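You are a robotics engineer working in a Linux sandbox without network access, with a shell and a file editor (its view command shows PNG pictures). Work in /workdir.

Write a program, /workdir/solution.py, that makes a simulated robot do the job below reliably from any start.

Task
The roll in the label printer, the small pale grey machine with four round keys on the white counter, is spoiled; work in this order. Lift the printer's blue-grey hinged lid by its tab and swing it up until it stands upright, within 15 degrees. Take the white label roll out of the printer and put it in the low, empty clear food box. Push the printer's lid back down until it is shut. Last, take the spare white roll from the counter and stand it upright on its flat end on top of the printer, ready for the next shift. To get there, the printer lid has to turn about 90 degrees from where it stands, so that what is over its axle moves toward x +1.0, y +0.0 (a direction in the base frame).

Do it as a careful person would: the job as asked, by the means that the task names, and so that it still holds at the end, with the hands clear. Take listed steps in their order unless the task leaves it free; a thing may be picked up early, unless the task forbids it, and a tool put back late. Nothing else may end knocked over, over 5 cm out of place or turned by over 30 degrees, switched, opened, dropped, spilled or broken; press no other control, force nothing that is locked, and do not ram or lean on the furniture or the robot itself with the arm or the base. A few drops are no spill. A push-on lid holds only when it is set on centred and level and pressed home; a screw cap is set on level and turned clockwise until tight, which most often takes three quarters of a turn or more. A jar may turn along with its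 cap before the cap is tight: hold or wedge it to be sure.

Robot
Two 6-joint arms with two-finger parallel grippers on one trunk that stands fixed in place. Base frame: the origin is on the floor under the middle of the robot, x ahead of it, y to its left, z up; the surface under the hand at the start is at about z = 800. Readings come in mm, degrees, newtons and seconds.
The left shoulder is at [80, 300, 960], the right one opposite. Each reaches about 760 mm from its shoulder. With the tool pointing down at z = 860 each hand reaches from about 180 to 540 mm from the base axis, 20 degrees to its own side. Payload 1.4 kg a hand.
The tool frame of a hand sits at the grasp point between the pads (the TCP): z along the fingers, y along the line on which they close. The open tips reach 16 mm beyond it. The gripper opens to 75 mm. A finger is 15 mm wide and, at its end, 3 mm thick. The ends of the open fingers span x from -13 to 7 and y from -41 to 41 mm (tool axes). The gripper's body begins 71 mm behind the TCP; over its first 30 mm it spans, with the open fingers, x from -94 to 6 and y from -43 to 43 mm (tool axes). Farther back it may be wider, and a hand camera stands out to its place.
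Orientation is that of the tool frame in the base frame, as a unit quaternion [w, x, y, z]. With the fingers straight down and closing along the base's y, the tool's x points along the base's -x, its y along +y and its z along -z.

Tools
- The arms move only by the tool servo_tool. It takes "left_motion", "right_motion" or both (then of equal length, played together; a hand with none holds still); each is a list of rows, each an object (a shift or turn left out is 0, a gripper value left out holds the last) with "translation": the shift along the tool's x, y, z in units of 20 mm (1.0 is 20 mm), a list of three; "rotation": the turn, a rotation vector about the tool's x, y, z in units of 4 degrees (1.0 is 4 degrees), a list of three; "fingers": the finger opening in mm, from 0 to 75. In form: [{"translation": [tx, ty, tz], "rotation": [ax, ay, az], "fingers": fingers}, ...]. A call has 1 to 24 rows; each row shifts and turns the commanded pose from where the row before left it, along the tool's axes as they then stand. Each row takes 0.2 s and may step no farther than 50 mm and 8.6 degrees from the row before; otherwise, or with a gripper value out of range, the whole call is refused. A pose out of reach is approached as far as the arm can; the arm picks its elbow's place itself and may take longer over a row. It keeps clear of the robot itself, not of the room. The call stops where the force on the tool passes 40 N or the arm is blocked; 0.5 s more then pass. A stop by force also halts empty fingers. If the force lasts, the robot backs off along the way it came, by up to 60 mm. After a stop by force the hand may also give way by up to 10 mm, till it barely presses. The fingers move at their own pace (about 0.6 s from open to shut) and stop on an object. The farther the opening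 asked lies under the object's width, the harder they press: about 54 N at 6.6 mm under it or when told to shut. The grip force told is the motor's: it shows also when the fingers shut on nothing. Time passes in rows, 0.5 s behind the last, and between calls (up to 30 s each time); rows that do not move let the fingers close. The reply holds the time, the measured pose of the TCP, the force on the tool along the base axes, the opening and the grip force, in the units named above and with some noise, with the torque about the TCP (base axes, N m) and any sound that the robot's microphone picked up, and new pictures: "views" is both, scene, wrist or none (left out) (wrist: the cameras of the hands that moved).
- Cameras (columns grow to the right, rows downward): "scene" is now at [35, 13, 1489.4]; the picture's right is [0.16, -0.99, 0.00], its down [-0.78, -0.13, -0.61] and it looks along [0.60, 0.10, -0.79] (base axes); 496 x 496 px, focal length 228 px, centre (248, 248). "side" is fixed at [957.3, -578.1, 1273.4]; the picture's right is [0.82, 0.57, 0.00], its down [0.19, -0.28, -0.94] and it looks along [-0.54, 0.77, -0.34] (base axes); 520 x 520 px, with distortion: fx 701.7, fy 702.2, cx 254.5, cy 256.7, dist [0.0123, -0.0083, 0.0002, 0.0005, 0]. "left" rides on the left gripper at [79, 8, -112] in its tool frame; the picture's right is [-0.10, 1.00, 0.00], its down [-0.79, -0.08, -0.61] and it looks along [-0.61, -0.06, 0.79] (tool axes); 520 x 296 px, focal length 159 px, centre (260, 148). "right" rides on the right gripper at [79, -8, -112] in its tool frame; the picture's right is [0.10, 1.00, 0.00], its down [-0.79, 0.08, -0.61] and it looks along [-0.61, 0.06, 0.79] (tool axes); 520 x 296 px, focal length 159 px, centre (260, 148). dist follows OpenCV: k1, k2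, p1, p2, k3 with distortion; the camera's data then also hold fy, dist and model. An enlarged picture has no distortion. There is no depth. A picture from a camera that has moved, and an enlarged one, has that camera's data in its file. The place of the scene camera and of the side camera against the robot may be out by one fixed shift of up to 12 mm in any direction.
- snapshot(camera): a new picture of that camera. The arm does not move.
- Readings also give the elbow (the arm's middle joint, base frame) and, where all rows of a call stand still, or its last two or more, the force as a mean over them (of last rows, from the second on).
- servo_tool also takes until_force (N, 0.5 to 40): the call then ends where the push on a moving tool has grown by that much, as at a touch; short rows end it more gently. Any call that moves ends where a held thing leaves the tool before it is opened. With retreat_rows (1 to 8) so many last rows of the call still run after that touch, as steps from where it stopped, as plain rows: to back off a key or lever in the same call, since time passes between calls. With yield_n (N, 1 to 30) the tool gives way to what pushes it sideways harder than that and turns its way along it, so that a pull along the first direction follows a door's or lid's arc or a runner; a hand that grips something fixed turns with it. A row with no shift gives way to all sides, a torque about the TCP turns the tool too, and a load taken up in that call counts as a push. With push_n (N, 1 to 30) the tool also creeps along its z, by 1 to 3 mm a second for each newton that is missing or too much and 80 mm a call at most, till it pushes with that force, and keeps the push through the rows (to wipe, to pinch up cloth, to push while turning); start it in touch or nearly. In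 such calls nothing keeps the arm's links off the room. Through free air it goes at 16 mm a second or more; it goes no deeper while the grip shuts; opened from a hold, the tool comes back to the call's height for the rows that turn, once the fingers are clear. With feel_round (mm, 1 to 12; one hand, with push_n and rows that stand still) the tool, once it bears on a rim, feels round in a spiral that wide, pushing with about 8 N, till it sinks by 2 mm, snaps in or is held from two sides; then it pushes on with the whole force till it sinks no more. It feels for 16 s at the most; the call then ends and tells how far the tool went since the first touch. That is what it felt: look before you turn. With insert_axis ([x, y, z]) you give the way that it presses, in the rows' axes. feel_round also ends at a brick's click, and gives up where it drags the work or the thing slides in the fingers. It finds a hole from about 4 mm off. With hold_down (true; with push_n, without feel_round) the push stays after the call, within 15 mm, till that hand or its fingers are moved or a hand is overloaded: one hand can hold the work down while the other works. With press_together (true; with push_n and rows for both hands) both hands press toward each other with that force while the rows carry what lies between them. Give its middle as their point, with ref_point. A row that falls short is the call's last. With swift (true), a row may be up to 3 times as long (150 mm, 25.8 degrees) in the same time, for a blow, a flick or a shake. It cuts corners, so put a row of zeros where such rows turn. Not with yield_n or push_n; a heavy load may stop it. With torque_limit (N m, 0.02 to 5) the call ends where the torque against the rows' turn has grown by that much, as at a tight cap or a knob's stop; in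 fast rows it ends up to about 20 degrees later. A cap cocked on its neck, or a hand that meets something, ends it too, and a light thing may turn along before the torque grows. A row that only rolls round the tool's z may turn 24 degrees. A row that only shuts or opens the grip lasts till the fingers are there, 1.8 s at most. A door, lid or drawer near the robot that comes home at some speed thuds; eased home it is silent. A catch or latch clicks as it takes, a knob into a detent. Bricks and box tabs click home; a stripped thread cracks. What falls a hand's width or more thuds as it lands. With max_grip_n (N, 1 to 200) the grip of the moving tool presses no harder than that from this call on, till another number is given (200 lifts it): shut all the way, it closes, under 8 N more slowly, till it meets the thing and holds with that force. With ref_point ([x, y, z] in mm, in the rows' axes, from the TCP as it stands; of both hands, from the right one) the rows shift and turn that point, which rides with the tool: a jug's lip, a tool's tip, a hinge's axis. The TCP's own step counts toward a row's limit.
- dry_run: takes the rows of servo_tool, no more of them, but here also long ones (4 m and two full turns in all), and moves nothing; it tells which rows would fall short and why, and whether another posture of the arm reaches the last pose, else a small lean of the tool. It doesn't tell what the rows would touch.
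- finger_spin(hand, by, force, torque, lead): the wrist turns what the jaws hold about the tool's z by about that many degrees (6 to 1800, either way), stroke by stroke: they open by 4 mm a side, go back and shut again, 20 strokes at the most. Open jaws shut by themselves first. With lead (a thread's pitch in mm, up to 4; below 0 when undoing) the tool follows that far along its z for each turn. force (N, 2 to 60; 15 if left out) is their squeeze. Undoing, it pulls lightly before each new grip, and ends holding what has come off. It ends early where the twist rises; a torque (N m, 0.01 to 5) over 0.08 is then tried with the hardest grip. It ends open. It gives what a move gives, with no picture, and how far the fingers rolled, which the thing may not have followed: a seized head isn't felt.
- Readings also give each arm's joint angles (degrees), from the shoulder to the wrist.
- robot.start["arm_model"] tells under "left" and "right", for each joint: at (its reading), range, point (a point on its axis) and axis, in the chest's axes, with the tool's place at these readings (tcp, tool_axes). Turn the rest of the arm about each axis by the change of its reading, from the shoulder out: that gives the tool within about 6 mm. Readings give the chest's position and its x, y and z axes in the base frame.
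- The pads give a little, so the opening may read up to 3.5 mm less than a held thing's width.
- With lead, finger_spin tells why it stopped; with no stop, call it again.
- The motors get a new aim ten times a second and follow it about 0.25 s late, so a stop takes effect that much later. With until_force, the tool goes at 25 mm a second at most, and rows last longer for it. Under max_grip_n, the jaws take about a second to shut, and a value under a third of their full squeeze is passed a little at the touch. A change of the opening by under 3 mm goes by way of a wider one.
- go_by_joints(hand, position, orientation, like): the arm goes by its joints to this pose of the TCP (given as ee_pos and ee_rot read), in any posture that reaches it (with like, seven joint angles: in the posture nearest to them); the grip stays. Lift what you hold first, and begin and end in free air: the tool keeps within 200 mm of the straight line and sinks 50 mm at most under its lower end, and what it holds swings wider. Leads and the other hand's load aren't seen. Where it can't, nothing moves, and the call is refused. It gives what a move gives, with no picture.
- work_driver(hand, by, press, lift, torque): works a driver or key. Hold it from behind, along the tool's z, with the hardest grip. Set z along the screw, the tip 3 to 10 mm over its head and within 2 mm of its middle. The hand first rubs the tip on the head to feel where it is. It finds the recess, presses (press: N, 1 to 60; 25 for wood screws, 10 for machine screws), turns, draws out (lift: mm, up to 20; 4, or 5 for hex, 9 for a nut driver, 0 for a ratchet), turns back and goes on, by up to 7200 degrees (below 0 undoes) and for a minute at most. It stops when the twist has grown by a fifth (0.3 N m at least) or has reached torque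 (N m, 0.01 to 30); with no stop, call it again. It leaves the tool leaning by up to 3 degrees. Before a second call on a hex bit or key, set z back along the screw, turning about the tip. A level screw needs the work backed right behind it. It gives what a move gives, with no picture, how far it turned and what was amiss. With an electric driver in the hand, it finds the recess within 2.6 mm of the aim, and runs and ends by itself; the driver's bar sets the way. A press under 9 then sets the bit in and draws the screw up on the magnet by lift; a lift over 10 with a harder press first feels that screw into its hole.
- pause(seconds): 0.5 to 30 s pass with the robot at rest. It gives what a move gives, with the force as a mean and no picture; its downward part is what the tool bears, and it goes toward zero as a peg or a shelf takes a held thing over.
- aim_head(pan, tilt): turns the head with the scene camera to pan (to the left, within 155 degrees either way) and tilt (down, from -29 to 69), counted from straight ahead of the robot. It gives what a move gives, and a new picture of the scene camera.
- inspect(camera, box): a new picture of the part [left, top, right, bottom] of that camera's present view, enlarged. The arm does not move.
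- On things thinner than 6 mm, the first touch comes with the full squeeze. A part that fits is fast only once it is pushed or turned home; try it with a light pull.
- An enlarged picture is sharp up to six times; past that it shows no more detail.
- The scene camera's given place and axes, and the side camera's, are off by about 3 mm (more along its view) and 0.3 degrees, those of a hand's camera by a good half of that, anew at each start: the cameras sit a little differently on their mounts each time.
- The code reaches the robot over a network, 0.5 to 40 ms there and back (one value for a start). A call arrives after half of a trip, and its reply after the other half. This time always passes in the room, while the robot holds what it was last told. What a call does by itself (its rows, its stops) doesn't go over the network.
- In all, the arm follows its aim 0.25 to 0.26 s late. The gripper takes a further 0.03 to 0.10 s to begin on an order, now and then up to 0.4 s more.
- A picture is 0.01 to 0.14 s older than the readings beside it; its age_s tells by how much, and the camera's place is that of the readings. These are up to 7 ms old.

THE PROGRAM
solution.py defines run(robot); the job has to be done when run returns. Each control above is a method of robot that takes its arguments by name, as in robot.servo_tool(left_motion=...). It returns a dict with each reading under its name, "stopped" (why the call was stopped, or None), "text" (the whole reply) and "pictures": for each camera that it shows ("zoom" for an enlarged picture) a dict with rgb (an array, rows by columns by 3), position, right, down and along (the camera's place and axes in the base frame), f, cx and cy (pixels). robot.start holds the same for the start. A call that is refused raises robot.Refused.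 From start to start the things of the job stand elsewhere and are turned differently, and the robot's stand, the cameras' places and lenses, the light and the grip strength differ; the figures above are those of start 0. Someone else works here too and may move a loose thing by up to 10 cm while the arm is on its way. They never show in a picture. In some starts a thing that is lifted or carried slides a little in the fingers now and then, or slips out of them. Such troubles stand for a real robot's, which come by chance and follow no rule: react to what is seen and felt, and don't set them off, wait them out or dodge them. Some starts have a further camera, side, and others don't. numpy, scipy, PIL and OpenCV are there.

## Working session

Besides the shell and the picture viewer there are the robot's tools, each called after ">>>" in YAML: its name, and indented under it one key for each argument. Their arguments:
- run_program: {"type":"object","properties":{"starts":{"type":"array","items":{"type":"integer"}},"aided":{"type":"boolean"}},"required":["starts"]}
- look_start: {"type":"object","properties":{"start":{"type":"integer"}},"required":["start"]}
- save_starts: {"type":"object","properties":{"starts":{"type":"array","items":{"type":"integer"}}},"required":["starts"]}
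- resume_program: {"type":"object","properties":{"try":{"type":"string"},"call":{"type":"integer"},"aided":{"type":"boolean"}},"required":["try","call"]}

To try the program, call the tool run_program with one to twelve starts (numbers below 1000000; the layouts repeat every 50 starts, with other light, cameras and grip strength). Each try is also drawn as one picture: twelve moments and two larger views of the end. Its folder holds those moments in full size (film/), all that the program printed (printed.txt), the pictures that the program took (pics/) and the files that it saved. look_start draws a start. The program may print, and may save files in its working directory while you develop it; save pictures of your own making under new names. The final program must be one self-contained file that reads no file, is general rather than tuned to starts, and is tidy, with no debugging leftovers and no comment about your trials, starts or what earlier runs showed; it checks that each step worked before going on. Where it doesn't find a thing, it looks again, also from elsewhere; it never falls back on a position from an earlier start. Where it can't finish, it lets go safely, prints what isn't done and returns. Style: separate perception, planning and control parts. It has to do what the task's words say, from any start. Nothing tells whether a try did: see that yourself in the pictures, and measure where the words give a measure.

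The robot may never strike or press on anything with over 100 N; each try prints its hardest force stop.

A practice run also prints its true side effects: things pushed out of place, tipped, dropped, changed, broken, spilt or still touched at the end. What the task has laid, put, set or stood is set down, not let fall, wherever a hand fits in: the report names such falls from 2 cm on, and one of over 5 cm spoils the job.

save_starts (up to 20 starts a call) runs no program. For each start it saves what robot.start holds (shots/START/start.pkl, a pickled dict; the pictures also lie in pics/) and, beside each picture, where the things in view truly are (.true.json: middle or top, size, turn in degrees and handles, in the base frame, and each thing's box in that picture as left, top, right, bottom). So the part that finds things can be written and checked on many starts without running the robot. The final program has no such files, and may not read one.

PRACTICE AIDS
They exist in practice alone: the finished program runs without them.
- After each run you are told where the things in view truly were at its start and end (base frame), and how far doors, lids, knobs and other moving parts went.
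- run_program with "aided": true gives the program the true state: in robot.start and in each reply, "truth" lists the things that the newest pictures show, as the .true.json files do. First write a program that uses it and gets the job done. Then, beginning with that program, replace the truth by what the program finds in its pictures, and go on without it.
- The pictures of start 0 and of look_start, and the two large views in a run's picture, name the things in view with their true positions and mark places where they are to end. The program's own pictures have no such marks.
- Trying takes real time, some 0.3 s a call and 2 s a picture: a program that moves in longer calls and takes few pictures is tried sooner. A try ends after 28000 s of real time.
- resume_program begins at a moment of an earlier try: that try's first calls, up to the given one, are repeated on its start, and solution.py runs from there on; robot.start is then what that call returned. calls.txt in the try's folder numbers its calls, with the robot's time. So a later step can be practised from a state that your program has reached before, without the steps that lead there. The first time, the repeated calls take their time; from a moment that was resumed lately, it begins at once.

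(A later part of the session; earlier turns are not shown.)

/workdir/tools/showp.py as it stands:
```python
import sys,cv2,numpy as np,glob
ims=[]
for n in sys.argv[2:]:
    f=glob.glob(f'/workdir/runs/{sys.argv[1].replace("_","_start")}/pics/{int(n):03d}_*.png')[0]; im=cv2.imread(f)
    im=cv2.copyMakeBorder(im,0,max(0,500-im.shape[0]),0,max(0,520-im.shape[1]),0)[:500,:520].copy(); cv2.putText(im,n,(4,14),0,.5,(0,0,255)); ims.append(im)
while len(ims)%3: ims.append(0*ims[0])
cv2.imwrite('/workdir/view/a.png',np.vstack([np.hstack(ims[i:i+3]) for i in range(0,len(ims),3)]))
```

View /workdir/runs/028_start1052/film.png

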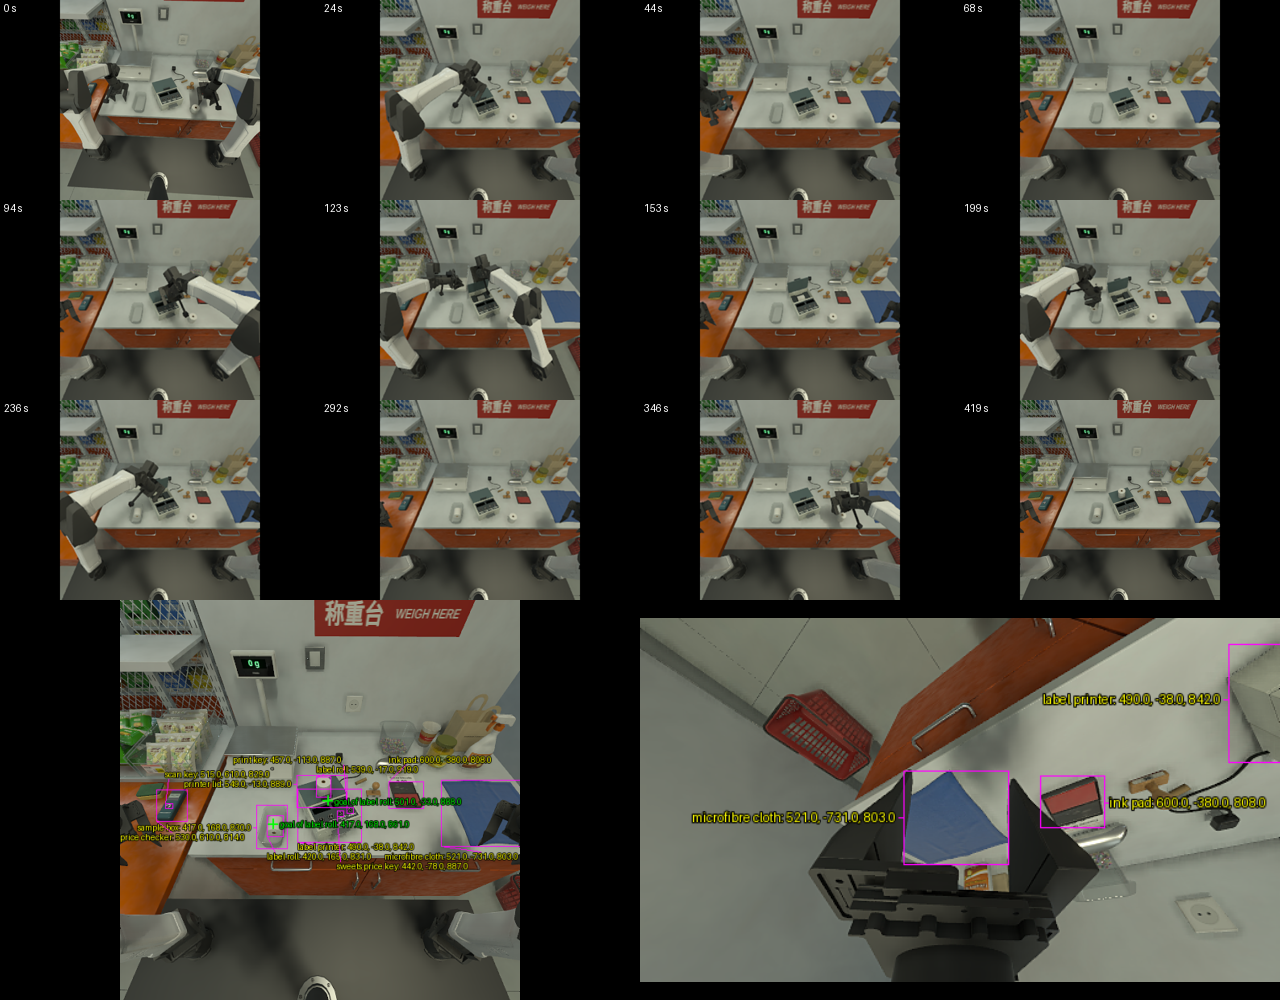

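```bash
cd /workdir; python3 tools/showp.py 028_1052 171 188 207 222 234 246 249 250; sed -n 155,171p runs/028_start1052/calls.txt | cut -c1-60 | paste - - - -;  sed -n 187,208p runs/028_start1052/calls.txt | cut -c1-60 | paste - - - -; cat src/31_rolls.py | sed -n 1,137p
```

```text
155 326.0 s inspect	156 327.7 s servo_tool	157 328.8 s servo_tool	158 330.3 s servo_tool
159 331.4 s servo_tool	160 332.3 s servo_tool	161 333.2 s servo_tool	162 334.6 s servo_tool
163 335.5 s servo_tool	164 336.4 s servo_tool	165 337.3 s servo_tool	166 338.4 s servo_tool
167 339.3 s servo_tool	168 340.4 s servo_tool	169 345.8 s servo_tool	170 348.9 s servo_tool
171 348.9 s inspect			
187 377.1 s inspect	188 378.7 s servo_tool	189 379.6 s servo_tool	190 380.9 s servo_tool
191 381.8 s servo_tool	192 382.7 s servo_tool	193 385.6 s servo_tool	194 388.8 s servo_tool
195 395.2 s servo_tool	196 397.7 s servo_tool	197 398.6 s servo_tool	198 398.7 s inspect
199 398.8 s inspect	200 401.7 s servo_tool	201 403.0 s servo_tool	202 403.7 s servo_tool
203 405.4 s servo_tool	204 406.6 s servo_tool	205 411.9 s servo_tool	206 413.2 s servo_tool
207 413.2 s inspect	208 413.8 s inspect		
# ---- The rolls ----

# The roll's frame in the tool, its width there, how poor the hold is, and how near to none at all.
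Hold = namedtuple("Hold", "roll width poorness strain")
# A kind of hold as a function of some values, the bounds of these, and the opening to approach with.
Grip = namedtuple("Grip", "hold bounds opening")
# A place for a roll: a frame on the surface, how far off it the roll may be, whether it is to stand,
# and from how high it is lowered.
Spot = namedtuple("Spot", "frame slack upright height")


def end_grip(depth, forward, skew, twist):
    """A roll held by its flat ends."""
    roll = Pose(points_of(forward, 0, depth), about(X, skew) @ about(Z, twist) @ facing(Y, Z))
    poorness = (depth / 38) ** 4 + (forward / 25) ** 2 + (skew / 18) ** 2 + (twist / 18) ** 2
    overlap = FINGER_TIP - depth + ROLL_RADIUS * np.cos(np.radians(skew)) - ROLL_LENGTH / 2 * abs(roll.R[..., 2, 2])
    return Hold(roll, ROLL_LENGTH, poorness, lack(overlap - 6.5, 6))


def side_grip(lean, along, ahead=0.0):
    """A roll held across its diameter, with its axis leaning away from the fingers."""
    axes = about(Y, lean)
    roll = Pose(vec(-3, 0, 0) + apply(axes, points_of(-ahead, 0, along)), facing(axes[..., 2], Z))
    poorness = ((along - 8 * axes[..., 2, 2]) / 30) ** 2 + ((lean - 38) / 110) ** 2 + (ahead / 7) ** 2
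    return Hold(roll, 2 * ROLL_RADIUS, poorness, lack(ROLL_LENGTH / 2 - abs(along), 5))


def squared(hold):
    """The pads square up a roll that they take by its ends."""
    return hold._replace(roll=Pose(hold.roll.p, facing(Y, Z))) if hold.width == ROLL_LENGTH else hold


END_GRIP = Grip(end_grip, [(2, 29), (-8, 8), (-9, 9), (-10, 10)], OPEN)
SIDE_GRIP = Grip(side_grip, [(10, 170), (-16, 16)], OPEN)
SKEWED_GRIP = Grip(end_grip, [(2, 29), (-8, 8), (-30, 30), (-20, 20)], OPEN)
NARROW_GRIP = Grip(side_grip, [(10, 170), (-26, 26), (-4, 9)], 2 * ROLL_RADIUS + 10)
WAY_BOUNDS = [(-1, 1), (-120, 120), (0, 1.5)]


def way_to(side, roll, hold, length, flip, spin, slant):
    """A straight way down to the pose in which the tool has this hold of the roll."""
    outward = unit((roll.p - arm_foot(side)) * vec(1, 1, 0))
    axis = roll.R[..., 2] * np.where(flip > 0, 1, -1)[..., None]
    tool = Pose(roll.p, facing(axis, outward - Z) @ about(Z, spin)) * hold.roll.inverse()
    return drawn_back(tool, length * unit(Z - slant[..., None] * tool.R[..., 2]))


def oddness(spin, slant):
    return (spin / 200) ** 2 + (slant / 3) ** 2


def pick_leg(side, roll, hold, opening, around, *way):
    clearance = min(7, (opening - 2 * ROLL_RADIUS) / 2)
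    return Leg(way_to(side, roll, hold, 80, *way), opening, around + [roll_solid(roll, clearance)])


def place_bounds(spot):
    return [(-spot.slack[0], spot.slack[0]), (-spot.slack[1], spot.slack[1]), (-90, 90)] + WAY_BOUNDS


def place_legs(side, spot, hold, around, x, y, heading, *way):
    """The way down with the roll, the same way up with open fingers, and a penalty."""
    roll = spot.frame * resting_rolls(x, y, 0, None if spot.upright else heading)
    down = way_to(side, roll, hold, spot.height, *way)
    legs = [Leg(down.shifted(10 * Z), hold.width, around, hold.roll), Leg(down, hold.width + 14, around)]
    return legs, 0.3 * ((x / spot.slack[0]) ** 2 + (y / spot.slack[1]) ** 2) + oddness(*way[1:])


def brinkward(way):
    """A penalty for a way up toward the counter's edge, over which a roll that slips would fall."""
    return (np.maximum(way.p[:, -1:, 0] - way.p[:, :1, 0], 0) / 100) ** 2


def plan_pick(grip, model, roll, around, spot=None, guess=None):
    """A hold of the roll with which it can also be set down at the spot.
    Returns the plan, the hold and the fingers' opening on the way."""
    count = len(grip.bounds)

    def propose(*values):
        hold, way = grip.hold(*values[:count]), values[count:count + 3]
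        down = pick_leg(model.side, roll, hold, grip.opening, around, *way)
        legs, penalty = place_legs(model.side, spot, hold, around, *values[count + 3:]) if spot else ([], 0)
        return [down] + legs, [hold.strain], hold.poorness + oddness(*way[1:]) + brinkward(down.poses) + penalty

    plan = search(model, propose, grip.bounds + WAY_BOUNDS + (place_bounds(spot) if spot else []), guess)
    return plan, grip.hold(*plan.values[:count]), grip.opening


def hand_gap(tool, points, inner, outer):
    """How far points are from the hand, whose fingers sweep between two openings; negative inside it."""
    x, y, z = np.moveaxis(tool.inverse().carry(points), -1, 0)
    outline = np.max([x - 6.5, z - 15, 0.67 * (z - 14) - 0.74 * (x + 7)], 0)
    fingers = np.max([outline, inner / 2 - abs(y), abs(y) - outer / 2 - 3 - 0.3 * np.maximum(-z - 5, 0)], 0)
    return np.minimum(fingers, np.max([z + 56, abs(y) - 55, abs(x + 45) - 52], 0)).min(-1)


def plan_disentangle(spots, model, roll, around, spot):
    """As plan_pick, for a standing roll with a cord around it. The way leads sideways first, then up.
    The cord bends, so brushing it is a lesser evil than catching it in the fingers."""
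    sideways, upward = vec(65, 65, 65, 48, 34, 22, 11, 0)[:, None], vec(70, 35, 0, 0, 0, 0, 0, 0)[:, None]

    def propose(lean, along, ahead, spin, heading, rise, *place):
        hold = side_grip(lean, along, ahead)
        tool = way_to(model.side, roll, hold, 0, -1 + 0 * spin, spin, 0 * spin).pick((slice(None), [0]))
        out = (about(Z, bearing(-tool.R[..., 2]) + heading) @ about(-Y, rise))[..., 0]
        way = holding(tool.p + sideways * out + upward * Z, tool.R)
        gaps = [(1.0, hand_gap(tool, spots, -OPEN, OPEN)), (0.4, hand_gap(way, spots, OPEN, OPEN)),
                (0.4, hand_gap(way, spots, hold.width, hold.width)),
                (0.6, roll_solid(way * hold.roll).distance(spots.T).min(-1))]
        touching = sum(weight * (lack(gap, 9) ** 2).max(-1, keepdims=True) for weight, gap in gaps)
        legs, penalty = place_legs(model.side, spot, hold, around, *place)
        odd = (spin / 300) ** 2 + (heading / 200) ** 2 + ((rise - 80) / 200) ** 2 + brinkward(way)
        return [Leg(way, OPEN, around + [roll_solid(roll, 7)])] + legs, [], penalty + hold.poorness + touching + odd

    bounds = [(2, 70), (-16, 24), (-6, 6), (-150, 150), (-180, 180), (8, 90)]
    plan = search(model, propose, bounds + place_bounds(spot))
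    return plan, side_grip(*plan.values[:3]), OPEN


def plan_place(model, spot, hold, around):
    """The last leg is the way down."""
    def propose(*values):
        legs, penalty = place_legs(model.side, spot, hold, around, *values)
        return legs, [], penalty

    return search(model, propose, place_bounds(spot))


def spot_in_box(box, upright):
    return Spot(box.shifted(BOX_FLOOR * Z), (40, 10), upright, 110)


def spot_on_lid(printer):
    behind_tab = TAB_X + TAB_HALF_THICK + ROLL_RADIUS + 14
    return Spot(lid_frame(printer, 0.0) * standing(behind_tab, 0, LID_TOP), (8, 40), True, 65)
```

View /workdir/view/a.png

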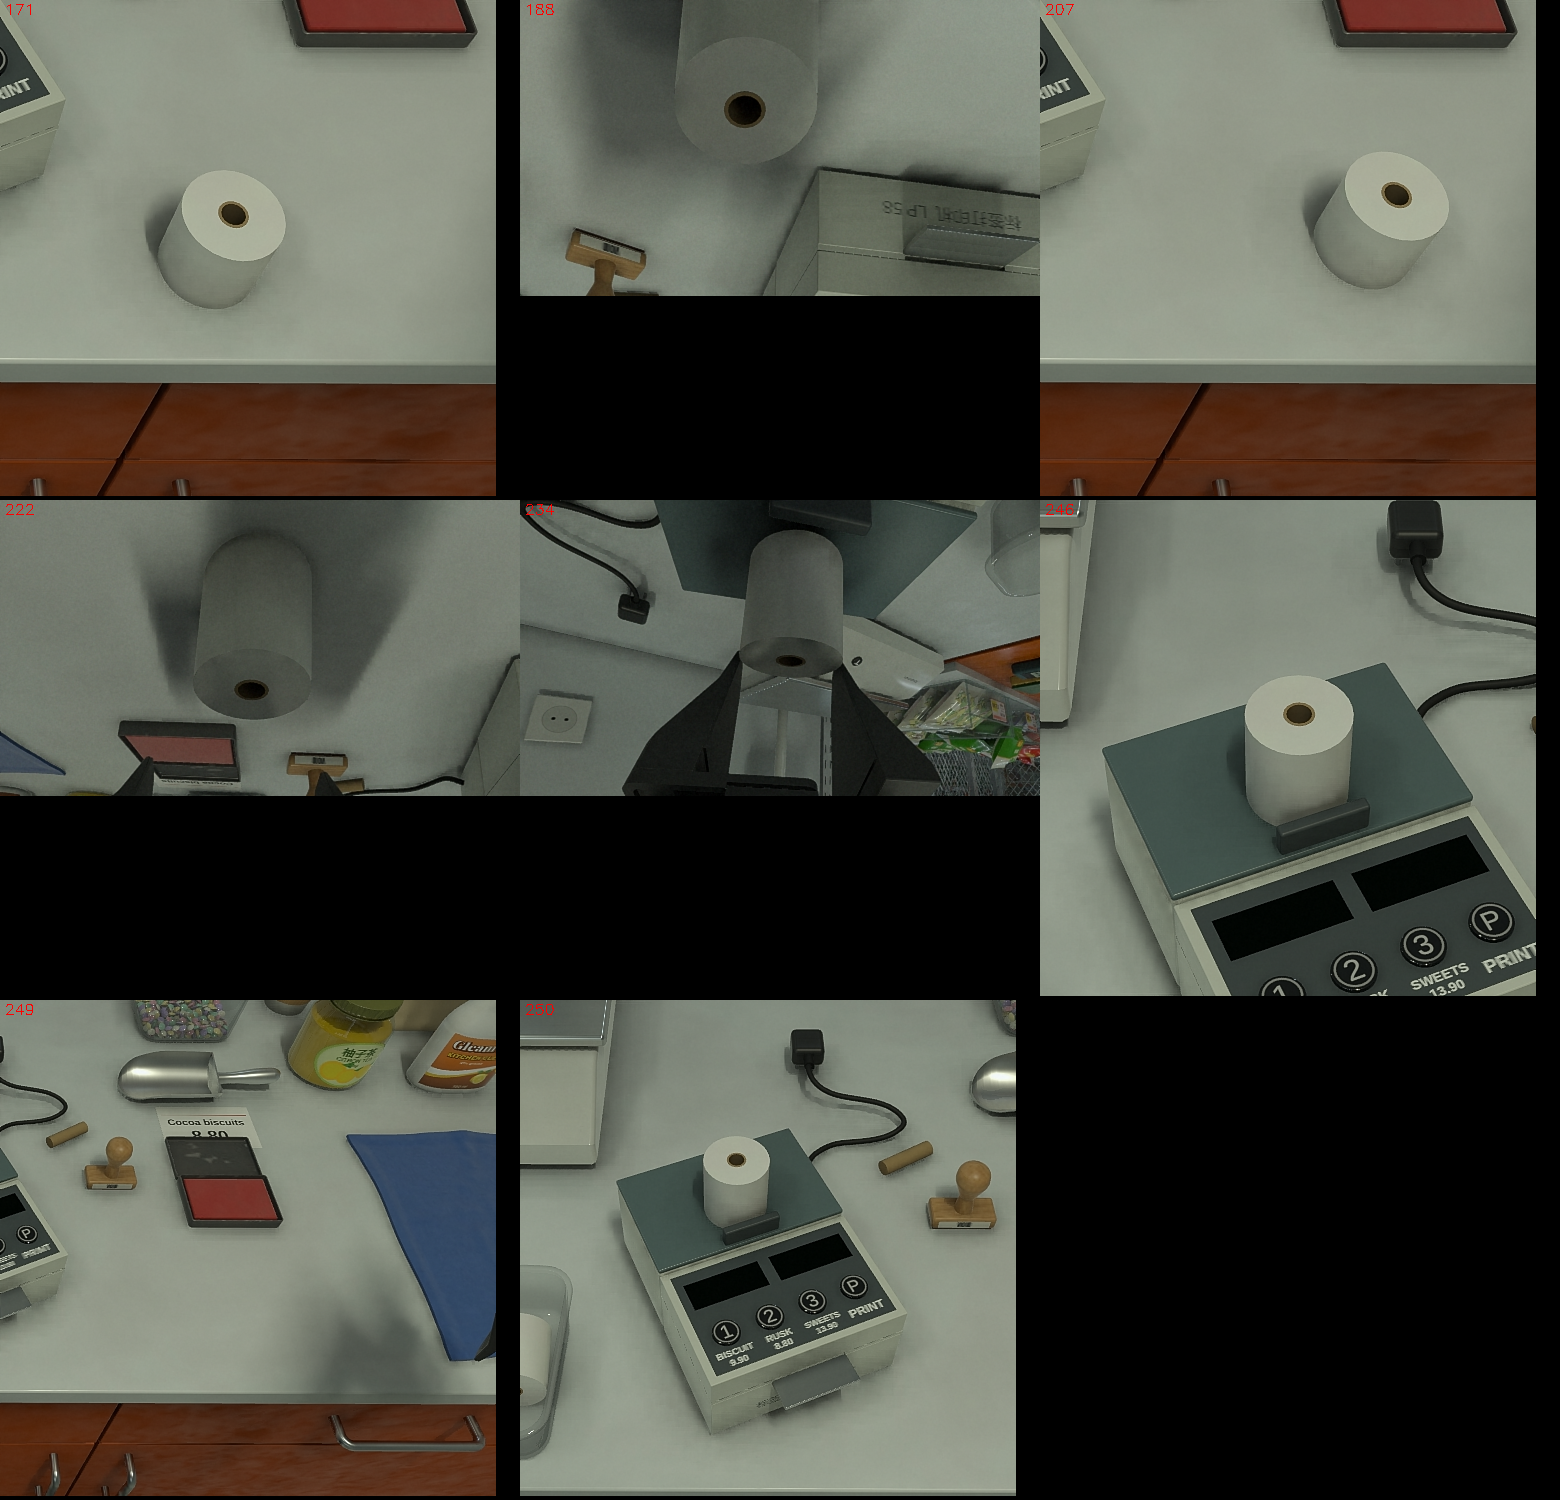

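```bash
cd /workdir; ls; ls dev src tools; wc -l src/*.py; cat b.sh; diff <(cat src/*.py) dev/solution_027.py
```

```text
__pycache__
b.sh
dev
pics
runs
shots
solution.py
src
start0
tools
view
dev:
base.py
drop.py
e1.py
e2.py
e3.py
e4.py
e5.py
e6.py
e7.py
e8.py
kin.py
solution_026.py
solution_027.py
trace.py
vis.py
xlib.py

src:
00_head.py
10_things.py
20_see.py
21_shapes.py
30_plan.py
31_rolls.py
40_ctl.py
50_job.py

tools:
bites.py
boxset.py
core.py
lay.py
lg.sh
margins.py
mock.py
mont.py
par.sh
r_box.py
show.py
show2.py
showp.py
summ.py
t_bay.py
t_box.py
t_box2.py
t_cord.py
t_dis.py
t_hbox.py
t_held.py
t_match.py
t_panel.py
t_settle.py
t_slide.py
t_tumble.py
t_wedge.py
t_wedge2.py
util.py
   254 src/00_head.py
   109 src/10_things.py
   209 src/20_see.py
   327 src/21_shapes.py
   299 src/30_plan.py
   190 src/31_rolls.py
   162 src/40_ctl.py
   630 src/50_job.py
  2180 total
#!/bin/bash
cd /workdir; cat src/*.py "$@" > solution.py; python3 -m py_compile solution.py
15d14
< from scipy.spatial import KDTree
851,863d849
< def find_cord(view, printer, chart):
<     """Points of the printer's dark cord, and of the coloured things around it, as if all lay flat."""
<     scale = view.pixels_per_mm(printer.p)
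<     view.hide(printer.carry(PRINTER_CORNERS))
<     matcher, body = Matcher(view, 0.6 * scale), cv2.dilate(view.hidden, disc(8 * scale)) > 0
<     dark, coloured = matcher.shade > 0.8, (matcher.tinted > 0.99) & (matcher.shade < 1.15)
<     labels = cv2.connectedComponents(np.uint8(dark | coloured | body))[1]
<     x, y, _ = grid_over(printer.at(HINGE), 240, 5)
<     points = points_of(x, y, COUNTER + 8)[x > chart.edge]
<     return [points[view.sample(np.float32(mask), view.project(points)) > 0.5]
<             for mask in (dark & ~coloured & np.isin(labels, labels[body]), coloured & ~body)]
< 
< 
1356,1360c1342,1343
< def plan_slide(model, printer, neighbours, cord, near_cord):
<     """The least slide of the printer that lets this arm take the roll and, if it can, keeps the trailing cord
<     off the things near it. The first values are for slid."""
<     shares, cord, near_cord = vec(0.3, 0.6, 1.0), printer.local(cord), KDTree(near_cord)
< 
---
> def plan_slide(model, printer, neighbours):
>     """The least slide of the printer that lets this arm take the roll. The first values are for slid."""
1367,1369c1350
<         gaps = near_cord.query(slid(printer, distance * shares, heading, turned * shares).carry(cord))[0]
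<         sweep = (lack(np.maximum(gaps.min(-1, initial=np.inf), 4), 24) ** 2).mean(-1, keepdims=True)
<         return [leg], crowding + [hold.strain], hold.poorness + 2 * sweep + (distance / 90) ** 2 + (turned / 25) ** 2
---
>         return [leg], crowding + [hold.strain], hold.poorness + (distance / 90) ** 2 + (turned / 25) ** 2
1790c1771
< SLACK, NEAR_HOME, IN_PLACE = 15.0, 36.0, 44.0           # how far the printer may be from where it stood
---
> NEAR_HOME, IN_PLACE = 25.0, 45.0                        # how far the printer may be from where it stood
1884,1885c1865
<             cord = find_cord(self.head.look(region(self.printer.at(HINGE), 200)), self.printer, self.chart)
<             self.drag_printer(slid(self.printer, *self.plans(plan_slide, self.neighbours(), *cord)[1].values[:3]))
---
>             self.drag_printer(slid(self.printer, *self.plans(plan_slide, self.neighbours())[1].values[:3]))
1895,1898d1874
<         """Not quite all the way, since the cord would bulge into the things beside it."""
<         def push():
<             self.drag_printer(self.home.toward(self.printer, SLACK / self.displacement()))
< 
1905c1881
<                 self.achieve(push, is_home, tries=3)
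---
>                 self.achieve(lambda: self.drag_printer(self.home), is_home, tries=3)
```

```bash
cd /workdir; cat src/50_job.py
```

```text
# ======================================================================================
# The workplace: getting about and looking
# ======================================================================================

MIDDLE = vec(510, 0, COUNTER)
TILES = [(MIDDLE + y * Y, 180) for y in (0, 320, -320)]             # centre and reach of each
PANEL_FOUND = 0.5
PANS = (0.0, 25.0, -25.0)
CALIBRATION_TURNS = ((0, 30, 0), (-30, 15, 35), (25, 45, -35))      # heading, tilt and roll of the tool
SURVEY_TURNS = ((60, 30), (0, -5), (-60, 30))


def feasible(plan):
    if plan.strain >= 1:
        raise Trouble(f"the {plan.side} arm has no room or reach for its next move")
    return plan


class Workplace:
    """The robot, and what it knows of the things."""

    def __init__(self, robot):
        self.head = Head(robot)
        self.arms = {side: Arm(robot, side) for side in SIDES}
        self.printer = self.box = self.chart = None
        self.lid = 0.0
        self.rolls = {}                     # where the "old" and the "spare" roll lie, unless they are held

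    def other(self, arm):
        return next(other for other in self.arms.values() if other is not arm)

    def nearest_first(self, *points):
        return sorted(self.arms.values(), key=lambda arm: max(np.linalg.norm(p - arm_foot(arm.side)) for p in points))

    def loose_things(self, without=None):
        rolls = [roll for name, roll in self.rolls.items() if name != without and not in_bay(self.printer, roll.p)]
        return (box_solids(self.box) if self.box else []) + [roll_solid(roll) for roll in rolls]

    def neighbours(self, without=None):
        return self.loose_things(without) + ([Clutter(self.chart, 25)] if self.chart else [])

    def around(self):
        """What is in the way, apart from the printer and the arms."""
        return ROOM + self.neighbours()

    def things(self, without=None, printer=None):
        """What is in the way, apart from the arms."""
        printer = printer or self.printer
        machine = printer_solids(printer) + lid_solids(printer, self.lid) if printer else []
        return ROOM + self.neighbours(without) + machine

    def obstacles(self, arm):
        return self.things() + arm_solids(self.other(arm).model, self.other(arm).aim)

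    # ---- Getting about ----

    def travel(self, arm, goal):
        held = arm.hold.roll if arm.hold else None
        plan = plan_transit(arm.model, arm.aim, goal, arm.width(), self.obstacles(arm), held)
        arm.trim = np.zeros(3)
        if plan.strain >= 1 and arm.aim.p[2] < PANEL_HEIGHT + 100:
            arm.move([arm.aim.shifted(50 * Z)], NEAR_STEP)
            plan = plan_transit(arm.model, arm.aim, goal, arm.width(), self.obstacles(arm), held)
        arm.move(feasible(plan).legs[1] + [goal], CARRY_STEP if held else FREE_STEP)

    def park(self, arm):
        arm.leave()
        pose = waiting_pose(arm.side, self.chart) if arm.hold else parking_pose(arm.side)
        if arm.aim.gap(pose)[0] > 40:
            self.travel(arm, pose)

    def view_from(self, arm, target, axes):
        self.travel(arm, feasible(plan_look(arm.model, target, axes, self.obstacles(arm))).legs[0][0])

    # ---- Searching, mostly with the head ----

    def fit_printer(self, guess):
        view = self.head.look(guess.carry(block_corners((-75, -115, -20), (190, 115, 110))))
        return view, fit_panel(view, guess, (8, 8, 6, 0.3, 0.3, 4))

    def search_printer(self):
        return self.fit_printer(search_panel(self.head.look(region(MIDDLE, 330)), (330, 720, -300, 300)))

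    def find_printer(self):
        """Find the printer and its lid. The panel's known height corrects the scene camera's."""
        for pan, guess in [(0.0, self.printer)] * bool(self.printer) + [(pan, None) for pan in PANS]:
            self.head.aim(pan)
            view, fit = self.fit_printer(guess) if guess else self.search_printer()
            if fit.support > PANEL_FOUND:
                self.lid = lid_angle(view, levelled(fit.pose))[0]
                rise = (PANEL_HEIGHT - fit.pose.p[2]) * Z
                self.head.correction = self.head.correction.shifted(rise)
                self.printer = levelled(fit.pose).shifted(rise)
                return
        raise Trouble("the printer is not to be seen")

    def confirm_printer(self):
        """A last look before touching it. The arm may hide the printer, but it must not show elsewhere."""
        self.head.aim(0.0)
        fit = self.fit_printer(self.printer)[1]
        if fit.support < PANEL_FOUND:
            fit = self.search_printer()[1]
        if fit.support > PANEL_FOUND and not same_place(fit.pose, self.printer, 0):
            raise Trouble("the printer is not where it was")

    def look_for(self, see, places, with_hands):
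        """The best match that see(view, centre, reach) makes in ever more views of the places."""
        def by_head(pan, centre, reach):
            self.head.aim(pan)
            return self.head.look(region(centre, reach + 35))

        def by_hand(tilt, centre, reach):
            arm = self.nearest_first(centre)[0]
            self.view_from(arm, centre + reach / 2 * Z, tool_axes(bearing(centre - arm_foot(arm.side)), tilt))
            view = arm.look(region(centre, reach + 35))
            self.park(arm)
            return view

        best = Match(None, 0.0)
        for look, angle in [(by_head, pan) for pan in PANS] + [(by_hand, 10.0)] * with_hands:
            for centre, reach in places:
                best = max([best] + see(look(angle, centre, reach), centre, reach), key=lambda match: match.score)
                if best.score > SURE:
                    break
            if best.score > LIKELY:
                return best.pose
        return None

    def in_the_open(self, eye, points, clearance):
        """Which points are clear of the printer and not hidden behind it."""
        body, plate = printer_bulk(self.printer, -5), lid_solids(self.printer, self.lid)[0]
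        rays = points[:, :, None] + np.arange(0, 240, 10) * unit(eye - points)[:, :, None]
        return ((body.distance(points.T) > clearance) & (body.distance(rays).min(-1) > -10)
                & (plate.distance(rays).min(-1) > 4))

    def see_box(self, view, centre, reach):
        return find_box(view, centre, reach, lambda boxes: self.in_the_open(view.camera.p, boxes.p + 50 * Z, 36))

    def find_box(self):
        """Where the box was last seen, less proof will do."""
        def see(view, centre, reach):
            return [Match(pose, score + (LIKELY - EXPECTED) * bool(self.box and same_place(pose, self.box, 0)))
                    for pose, score in self.see_box(view, centre, reach)]

        places = ([(self.box.p, 110)] if self.box else []) + [TILES[1], TILES[0], TILES[2]]
        box = self.look_for(see, places, with_hands=not any(arm.hold for arm in self.arms.values()))
        if box is None:
            raise Trouble("the food box is not to be seen")
        self.box = on_counter(box)

    def may_be(self, name, eye, rolls):
        """Which of these poses the roll may have: borne by something, in sight, and not the other roll."""
        top = over_printer(self.printer, rolls.p, end=BAY_FRONT if self.lid > 10 else HINGE[0])
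        possible = np.where(rolls.p[:, 2] > PANEL_HEIGHT, top, self.in_the_open(eye, rolls.p, 20))
        if name == "spare":
            return possible & ~over_box(self.box, rolls.p)
        near_spare = np.linalg.norm(rolls.p - self.rolls["spare"].p, axis=1)
        return possible & (over_box(self.box, rolls.p) | (near_spare > np.where(abs(rolls.R[:, 2, 2]) > 0.9, 115, 48)))

    def find_roll(self, name, first):
        """Look for a roll at some likely places, then wherever it can have come to rest."""
        def see(view, centre, reach):
            if in_bay(self.printer, centre):
                return find_roll_in_bay(view, self.printer)
            return find_rolls(view, centre, reach, lambda rolls: self.may_be(name, view.camera.p, rolls))

        self.rolls.pop(name, None)
        inside = [(self.printer.at(CRADLE.p), 60), (self.box.p + BOX_FLOOR * Z, 70)] if name == "old" else []
        roll = self.look_for(see, first + inside + TILES + [(self.printer.at(PRINTER_MIDDLE) + 3 * Z, 130)], True)
        if roll is None:
            raise Trouble(f"the {name} roll is not to be seen")
        self.rolls[name] = roll

    def draw_chart(self):
        known = [self.printer.carry(PRINTER_CORNERS), lid_frame(self.printer, self.lid).carry(LID_CORNERS),
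                 self.box.carry(BOX_CORNERS)] + [roll.carry(1.1 * ROLL_POINTS) for roll in self.rolls.values()]
        self.head.aim(0.0)
        self.chart = Chart(self.head.look(region(MIDDLE, 450)), known)

    # ---- Looking with a hand, which tells where things are relative to that hand ----

    def sight_printer(self, arm, axes):
        """The printer as the arm finds it from a posture with nearly these tool axes."""
        self.view_from(arm, self.printer.p, axes)
        spread = [(14, 14, 10, 3, 3, 3), (7, 7, 6, 2, 2, 2), (5, 5, 4, 1, 1, 1)][min(len(arm.model.sightings), 2)]
        fit = fit_panel(arm.look(self.printer.carry(block_corners((-85, -115, 0), (85, 115, 0)))), self.printer, spread)
        if fit.support < PANEL_FOUND or fit.pose.gap(self.printer)[0] > 3.5 * spread[0]:
            raise Trouble(f"the {arm.side} hand doesn't see the printer where it was")
        in_tool = arm.pose().inverse() * fit.pose
        arm.learn(in_tool, self.printer, fit.covariance)
        return levelled(arm.pose() * in_tool)

    def calibrate(self, arm):
        arm.model.sightings.clear()
        heading, sign = bearing(self.printer.p - arm_foot(arm.side)), SIDES[arm.side]
        for turned, tilt, roll in CALIBRATION_TURNS:
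            self.sight_printer(arm, tool_axes(heading + sign * turned, tilt, sign * roll))
        self.park(arm)

    def sight_roll(self, arm, roll):
        """The roll as the arm finds it, or None."""
        match = fit_roll(arm.look(region(foot_of(roll), 70)), roll, (6, 6, 2, 0, 0, 3))
        return match.pose if match.score > EXPECTED else None

    def cords_around(self, roll):
        """Points of dark things around a standing roll. A hand looks from three sides if the head sees any."""
        tangle = Tangle(roll, roll_solid(roll), printer_bulk(self.printer, 4)._replace(rounding=3))
        space, arm = region(foot_of(roll), 90, 90), self.nearest_first(roll.p)[0]
        self.head.aim(0.0)
        tangle.carve(self.head.look(space))
        if len(tangle.spots(votes=1, within=28)) > 5:
            for turned, tilt in SURVEY_TURNS:
                self.view_from(arm, roll.p, tool_axes(bearing(roll.p - arm_foot(arm.side)) + turned, tilt))
                tangle.carve(arm.look(space))
            self.park(arm)
        return tangle.spots(votes=2)

    def sight_box(self, arm):
        """The best match of the box that the arm makes past the roll that it holds."""
        view = self.look_past_roll(arm, region(self.box.p, 150))
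        return max([fit_box(view, self.box)] + self.see_box(view, self.box.p, 110), key=lambda match: match.score)

    def look_past_roll(self, arm, points=np.zeros((0, 3))):
        """See how the held roll lies in the fingers. Returns a view of some points with that roll masked."""
        view = arm.look(np.concatenate([points, (arm.pose() * arm.hold.roll).carry(1.9 * ROLL_POINTS)]))
        match = fit_held_roll(view, arm.pose(), arm.hold.roll)
        if match.score > KNOWN:
            arm.hold = arm.hold._replace(roll=match.pose)
        view.hide((arm.pose() * arm.hold.roll).carry(1.15 * ROLL_POINTS))
        return view


# ======================================================================================
# The job
# ======================================================================================

TAB_GRIP, DRAG_GRIP, ROLL_GRIP = 12.0, 45.0, 40.0       # newtons
STAYS_UP, SHUT = 84.0, 2.5                              # angles of the lid
EASY, FAIR, HARD = 0.55, 0.7, 0.85                      # strains of plans
SLACK, NEAR_HOME, IN_PLACE = 15.0, 36.0, 44.0           # how far the printer may be from where it stood

Pick = namedtuple("Pick", "arm planner plan hold opening")


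class Job(Workplace):
    def __init__(self, robot):
        super().__init__(robot)
        self.home = None                    # where the printer stood, if it had to be drawn near
        self.last_place = None              # where the roll in work last rested
        self.daring = FAIR                  # the strain up to which that roll is taken straight to its spot

    def plans(self, planner, *more):
        """The arm with the cheaper plan for the printer, and that plan."""
        plan = cheapest(planner(arm.model, self.printer, *more) for arm in self.arms.values())
        return self.arms[plan.side], plan

    def attempt(self, action):
        try:
            action()
        except Trouble as trouble:
            print(f"Looking again: {trouble}.")
        self.stand_back()

    def achieve(self, action, done, tries=4):
        """Act and then look, until it is done."""
        for _ in range(tries):
            self.attempt(action)
            if done():
                return
        raise Trouble("several tries have failed")

    def stand_back(self):
        """Let go safely and park both arms."""
        for arm in sorted(self.arms.values(), key=lambda arm: not (arm.hold or arm.way_out)):
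            try:
                self.free(arm)
            except Trouble as trouble:
                print(f"Backing off: {trouble}.")
                self.free(arm)

    def free(self, arm):
        if arm.hold and arm.holds(arm.hold.width):
            arm.leave()
            self.put_aside(arm)
        arm.hold = None
        if arm.opening == 0:
            arm.relax()
            arm.set_fingers(OPEN)
        self.park(arm)
        arm.set_fingers(OPEN)

    def let_go(self):
        """The last resort: lower a held roll until it touches something, open the hand and raise it."""
        for arm in self.arms.values():
            if arm.hold:
                height = foot_of(arm.aim * arm.hold.roll)[2] - COUNTER
                arm.follow([arm.aim.shifted(-height * Z)], FINE_STEP, until_force=8)
            if arm.opening == 0:
                arm.set_fingers(OPEN)
            if arm.aim.p[2] < PANEL_HEIGHT + 100:
                arm.follow([arm.aim.shifted(100 * Z)], NEAR_STEP)

    def prepare(self):
        """Survey the counter and calibrate the arms."""
        def calibrate():
            for arm in self.arms.values():
                self.calibrate(arm)

        def is_calibrated():
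            landmark = self.printer
            self.find_printer()
            return landmark.gap(self.printer)[0] < 3 and all(
                len(arm.model.sightings) == len(CALIBRATION_TURNS) for arm in self.arms.values())

        for arm in self.arms.values():
            arm.move([arm.aim.shifted(110 * Z)])
        self.stand_back()
        self.find_printer()
        self.find_box()
        self.find_roll("spare", [TILES[2]])
        self.draw_chart()
        self.achieve(calibrate, is_calibrated)

    # ---- The printer's place ----

    def bay_strain(self):
        around = self.around() + printer_solids(self.printer) + lid_solids(self.printer, UPRIGHT)
        cradle = self.printer * CRADLE
        return min(plan_pick(END_GRIP, arm.model, cradle, around)[0].strain for arm in self.arms.values())

    def draw_printer_near(self):
        """Slide the printer a little where neither arm reaches into its bay."""
        def draw():
            cord = find_cord(self.head.look(region(self.printer.at(HINGE), 200)), self.printer, self.chart)
            self.drag_printer(slid(self.printer, *self.plans(plan_slide, self.neighbours(), *cord)[1].values[:3]))

        for enough in np.linspace(EASY, HARD, 3):
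            if self.bay_strain() < enough:
                return
            self.home = self.home or self.printer
            self.attempt(draw)
            self.find_printer()

    def put_printer_back(self):
        """Not quite all the way, since the cord would bulge into the things beside it."""
        def push():
            self.drag_printer(self.home.toward(self.printer, SLACK / self.displacement()))

        def is_home():
            self.find_printer()
            return self.displacement() < IN_PLACE

        try:
            if self.home and self.displacement() > NEAR_HOME:
                self.achieve(push, is_home, tries=3)
        except Trouble:
            print(f"The printer stays {self.displacement():.0f} mm from where it stood.")
        if self.lid > SHUT:
            self.shut_lid()

    def displacement(self):
        return np.linalg.norm(self.printer.at(PRINTER_MIDDLE) - self.home.at(PRINTER_MIDDLE))

    def drag_printer(self, goal):
        arm, plan = self.plans(plan_drag, goal, self.around())
        printer = self.sight_printer(arm, plan.legs[1][0].R)
        approach, drag = feasible(plan_drag(arm.model, printer, goal, self.around())).legs
        self.pinch_tab(arm, approach + drag[:1], DRAG_GRIP)
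        arm.haul(drag[1:])
        arm.relax()
        self.printer = goal.shifted((arm.aim.p - drag[-1].p) * vec(1, 1, 0))
        self.release_tab(arm)

    # ---- The lid ----

    def pinch_tab(self, arm, way, force):
        self.travel(arm, way[0])
        self.confirm_printer()
        arm.enter(way)
        arm.grip(force, 2 * TAB_HALF_WIDTH)
        arm.way_out = []

    def release_tab(self, arm):
        arm.way_out = [arm.aim.shifted(50 * unit(Z - 0.6 * arm.aim.R[:, 2]))]
        arm.set_fingers(OPEN)
        arm.leave()

    def open_lid(self):
        def stands():
            self.find_printer()
            return self.lid >= STAYS_UP

        self.achieve(lambda: self.lift_lid() if self.lid < 45 else self.swing_lid(UPRIGHT + 2), stands)

    def lift_lid(self):
        """Swing the lid up by its tab. Where that arm's reach ends early, the other takes over."""
        arm, plan = self.plans(plan_lift, self.around())
        helper, helper_sees = self.other(arm), None
        if plan.values[3] < UPRIGHT - 3:
            relay = self.plan_relay(helper, self.printer, plan)
            if relay.strain < HARD:
                helper_sees = self.sight_printer(helper, relay.legs[1][0].R)
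                self.park(helper)
        plan = feasible(plan_lift(arm.model, self.sight_printer(arm, plan.legs[1][0].R), self.around()))
        relay = helper_sees and self.plan_relay(helper, helper_sees, plan)
        approach, swing = plan.legs
        self.pinch_tab(arm, approach + swing[:1], TAB_GRIP)
        arm.trim = np.zeros(3)
        arm.move(swing[1:], NEAR_STEP)
        arm.settle()
        self.lid = plan.values[3] - 2
        if relay and relay.strain < 1:
            self.enter_cage(helper, relay)
            self.release_tab(arm)
            self.park(arm)
            self.swing_cage(helper, relay, UPRIGHT)
        else:
            self.release_tab(arm)

    def plan_relay(self, helper, printer, lift):
        lifter = arm_solids(self.other(helper).model, lift.legs[1][-1])
        return plan_cage(helper.model, printer, lift.values[3] - 2, UPRIGHT, self.around(), lifter)

    def enter_cage(self, arm, plan):
        arm.set_fingers(plan.values[0])
        self.travel(arm, plan.legs[0][0])
        self.confirm_printer()
        arm.settle()
        arm.enter(plan.legs[0])

    def swing_cage(self, arm, plan, goal):
        arm.move(plan.legs[1][1:], NEAR_STEP)
        arm.settle(tries=1)
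        arm.way_out, self.lid = plan.legs[2][-2::-1], goal
        arm.leave()

    def swing_lid(self, goal):
        arm, plan = self.plans(plan_cage, self.lid, goal, self.around())
        printer = self.sight_printer(arm, plan.legs[1][0].R)
        plan = feasible(plan_cage(arm.model, printer, self.lid, goal, self.around()))
        self.enter_cage(arm, plan)
        self.swing_cage(arm, plan, goal)

    def shut_lid(self):
        def shut():
            if self.lid > 15:
                self.swing_lid(5.0)
            self.press_lid()

        def is_shut():
            self.find_printer()
            return self.lid <= SHUT

        self.achieve(shut, is_shut)

    def press_lid(self):
        arm = self.nearest_first(self.printer.at(HINGE))[0]
        way = feasible(plan_press(arm.model, self.printer, self.around())).legs[0]
        self.park(self.other(arm))
        arm.set_fingers(1.0)
        self.travel(arm, way[0])
        self.confirm_printer()
        arm.enter(way + [way[-1].shifted(-(PRESS_GAP + 10) * Z)], touch=True)
        arm.leave()

    # ---- The rolls ----

    def planners_for(self, roll, spot):
        """The ways in which a roll may be taken, as functions that plan them."""
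        if in_bay(self.printer, roll.p):
            grips = [END_GRIP] if same_place(roll, self.printer * CRADLE, 2) else [NARROW_GRIP, SKEWED_GRIP]
            return [partial(plan_pick, grip) for grip in grips]
        if not is_upright(roll):
            return [partial(plan_pick, END_GRIP)] * (not spot.upright) + [partial(plan_pick, SIDE_GRIP)]
        cords = [] if over_printer(self.printer, roll.p) else self.cords_around(roll)
        return [partial(plan_disentangle, cords) if len(cords) else partial(plan_pick, SIDE_GRIP)]

    def choose_pick(self, name, planners, spot):
        """The easiest way to take a roll to a spot."""
        roll, picks = self.rolls[name], []
        for arm in self.nearest_first(roll.p, spot.frame.p):
            for planner in planners:
                picks.append(Pick(arm, planner, *planner(arm.model, roll, self.things(name), spot)))
                if picks[-1].plan.strain < EASY and picks[-1].plan.cost < 2:
                    return picks[-1]
        return min(picks, key=lambda pick: pick.plan.cost)

    def free_spot(self, sides, roll):
        things = self.loose_things() + printer_solids(self.printer)
        return spot_on_counter(self.chart, things, sides, roll.p, is_upright(roll))

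    def carry_roll(self, name, spot, put):
        """Take a roll to a spot, or else to a place on the counter from where the next try can."""
        roll = self.rolls[name]
        planners = self.planners_for(roll, spot)
        pick = self.choose_pick(name, planners, spot)
        if pick.plan.strain >= self.daring:
            self.draw_chart()
            aside = self.free_spot(SIDES, roll)
            easier = self.choose_pick(name, planners + [partial(plan_pick, END_GRIP)] * (not is_upright(roll)), aside)
            if easier.plan.strain < pick.plan.strain:
                pick, spot, put = easier, aside, self.put_aside
        self.daring = max(EASY, self.daring - 0.15)
        feasible(pick.plan)
        if in_bay(self.printer, roll.p):
            way, hold = self.approach_bay(name, pick, spot)
        else:
            way, hold = self.approach_roll(name, pick)
        arm = pick.arm
        arm.set_fingers(pick.opening)
        arm.enter(way)
        arm.grip(ROLL_GRIP, hold.width)
        arm.hold, self.last_place = squared(hold), foot_of(self.rolls.pop(name))
        arm.leave()
        put(arm)

    def approach_bay(self, name, pick, spot):
        """Bring the hand over the roll in the printer. Returns the way down and the hold."""
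        printer = self.sight_printer(pick.arm, pick.plan.legs[0][-1].R)
        roll = printer * self.printer.inverse() * self.rolls[name]
        plan, hold, _ = pick.planner(pick.arm.model, roll, self.things(name, printer), spot, pick.plan.values)
        self.travel(pick.arm, feasible(plan).legs[0][0])
        self.confirm_printer()
        return plan.legs[0], hold

    def approach_roll(self, name, pick):
        """Bring the hand over a loose roll and see that it is still there. Returns the way down and the hold."""
        roll, way = self.rolls[name], pick.plan.legs[0]
        self.travel(pick.arm, way[0])
        seen = self.sight_roll(pick.arm, roll)
        if seen is None:
            self.park(pick.arm)
            self.find_roll(name, [(foot_of(roll), 110)])
            if not same_place(self.rolls[name], roll, 2):
                raise Trouble(f"the {name} roll is not where it was")
            self.travel(pick.arm, way[0])
        return [pose.shifted(((seen or roll).p - roll.p) * vec(1, 1, 0)) for pose in way], pick.hold

    def way_down(self, arm, spot):
        if not arm.holds(arm.hold.width):
            raise Trouble("the roll has slipped out")
        return feasible(plan_place(arm.model, spot, arm.hold, self.things())).legs[1]

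    def set_down(self, arm, spot):
        way = self.way_down(arm, spot)
        self.travel(arm, way[0])
        self.last_place = foot_of(way[-1] * arm.hold.roll)
        arm.enter(way[:-1] + [way[-1].shifted(-3 * Z)], touch=True)
        arm.set_fingers(arm.hold.width + 14)
        arm.hold = None
        arm.leave()

    def put_aside(self, arm):
        """Set the held roll on the counter, if possible where both arms reach it."""
        shared, own = (self.free_spot(sides, arm.aim * arm.hold.roll) for sides in (SIDES, [arm.side]))
        self.set_down(arm, shared if plan_place(arm.model, shared, arm.hold, self.things()).strain < 1 else own)
        self.daring = 1.0

    def put_in_box(self, arm, upright):
        """Look at the box from above it. Where the hand isn't sure of it, the head looks too."""
        for _ in range(4):
            expected = self.box
            self.travel(arm, self.way_down(arm, spot_in_box(expected, upright))[0])
            seen = self.sight_box(arm)
            is_near = seen.score > KNOWN and seen.pose.gap(expected)[0] < 18
            if seen.score > (EXPECTED if is_near else SURE):
                self.box, is_there = on_counter(seen.pose), is_near
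            else:
                self.park(arm)
                self.find_box()
                is_there = same_place(self.box, expected, 0)
            if is_there:
                self.box = on_counter(seen.pose) if is_near else self.box
                return self.set_down(arm, spot_in_box(self.box, upright))
        raise Trouble("the box does not stay in its place")

    def put_on_lid(self, arm):
        self.travel(arm, self.way_down(arm, spot_on_lid(self.printer))[0])
        self.look_past_roll(arm)
        self.confirm_printer()
        self.set_down(arm, spot_on_lid(self.printer))

    def find_again(self, name):
        self.find_printer()
        self.find_box()
        self.find_roll(name, [(self.last_place, 70)])
        self.last_place = foot_of(self.rolls[name])
        return self.rolls[name]

    def discard_old_roll(self):
        def carry():
            upright = is_upright(self.rolls["old"])
            self.carry_roll("old", spot_in_box(self.box, upright), lambda arm: self.put_in_box(arm, upright))

        def is_in_box():
            roll = self.find_again("old")
            return over_box(self.box, roll.p)

        self.find_box()
        self.rolls["old"] = self.printer * CRADLE
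        self.last_place = foot_of(self.rolls["old"])
        self.achieve(carry, is_in_box, tries=8)

    def stand_spare_roll(self):
        def carry():
            self.carry_roll("spare", spot_on_lid(self.printer), self.put_on_lid)

        def stands_on_lid():
            roll = self.find_again("spare")
            return is_upright(roll) and over_printer(self.printer, roll.p, start=BAY_START + 10)

        self.last_place, self.daring = foot_of(self.rolls["spare"]), HARD
        self.find_again("spare")
        self.achieve(carry, stands_on_lid, tries=8)


def run(robot):
    job = Job(robot)
    steps = [("finding the things", job.prepare), ("bringing the bay within reach", job.draw_printer_near),
             ("opening the lid", job.open_lid), ("putting the old roll in the box", job.discard_old_roll),
             ("shutting the lid", job.shut_lid), ("leaving the printer in its place", job.put_printer_back),
             ("standing the spare roll on the printer", job.stand_spare_roll)]
    for k, (_, step) in enumerate(steps):
        try:
            step()
        except (Trouble, robot.Refused) as trouble:
            print(f"Stopped: {trouble}. Not done: {'; '.join(name for name, _ in steps[k:])}.")
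            job.let_go()
            return
    print("Done.")
```

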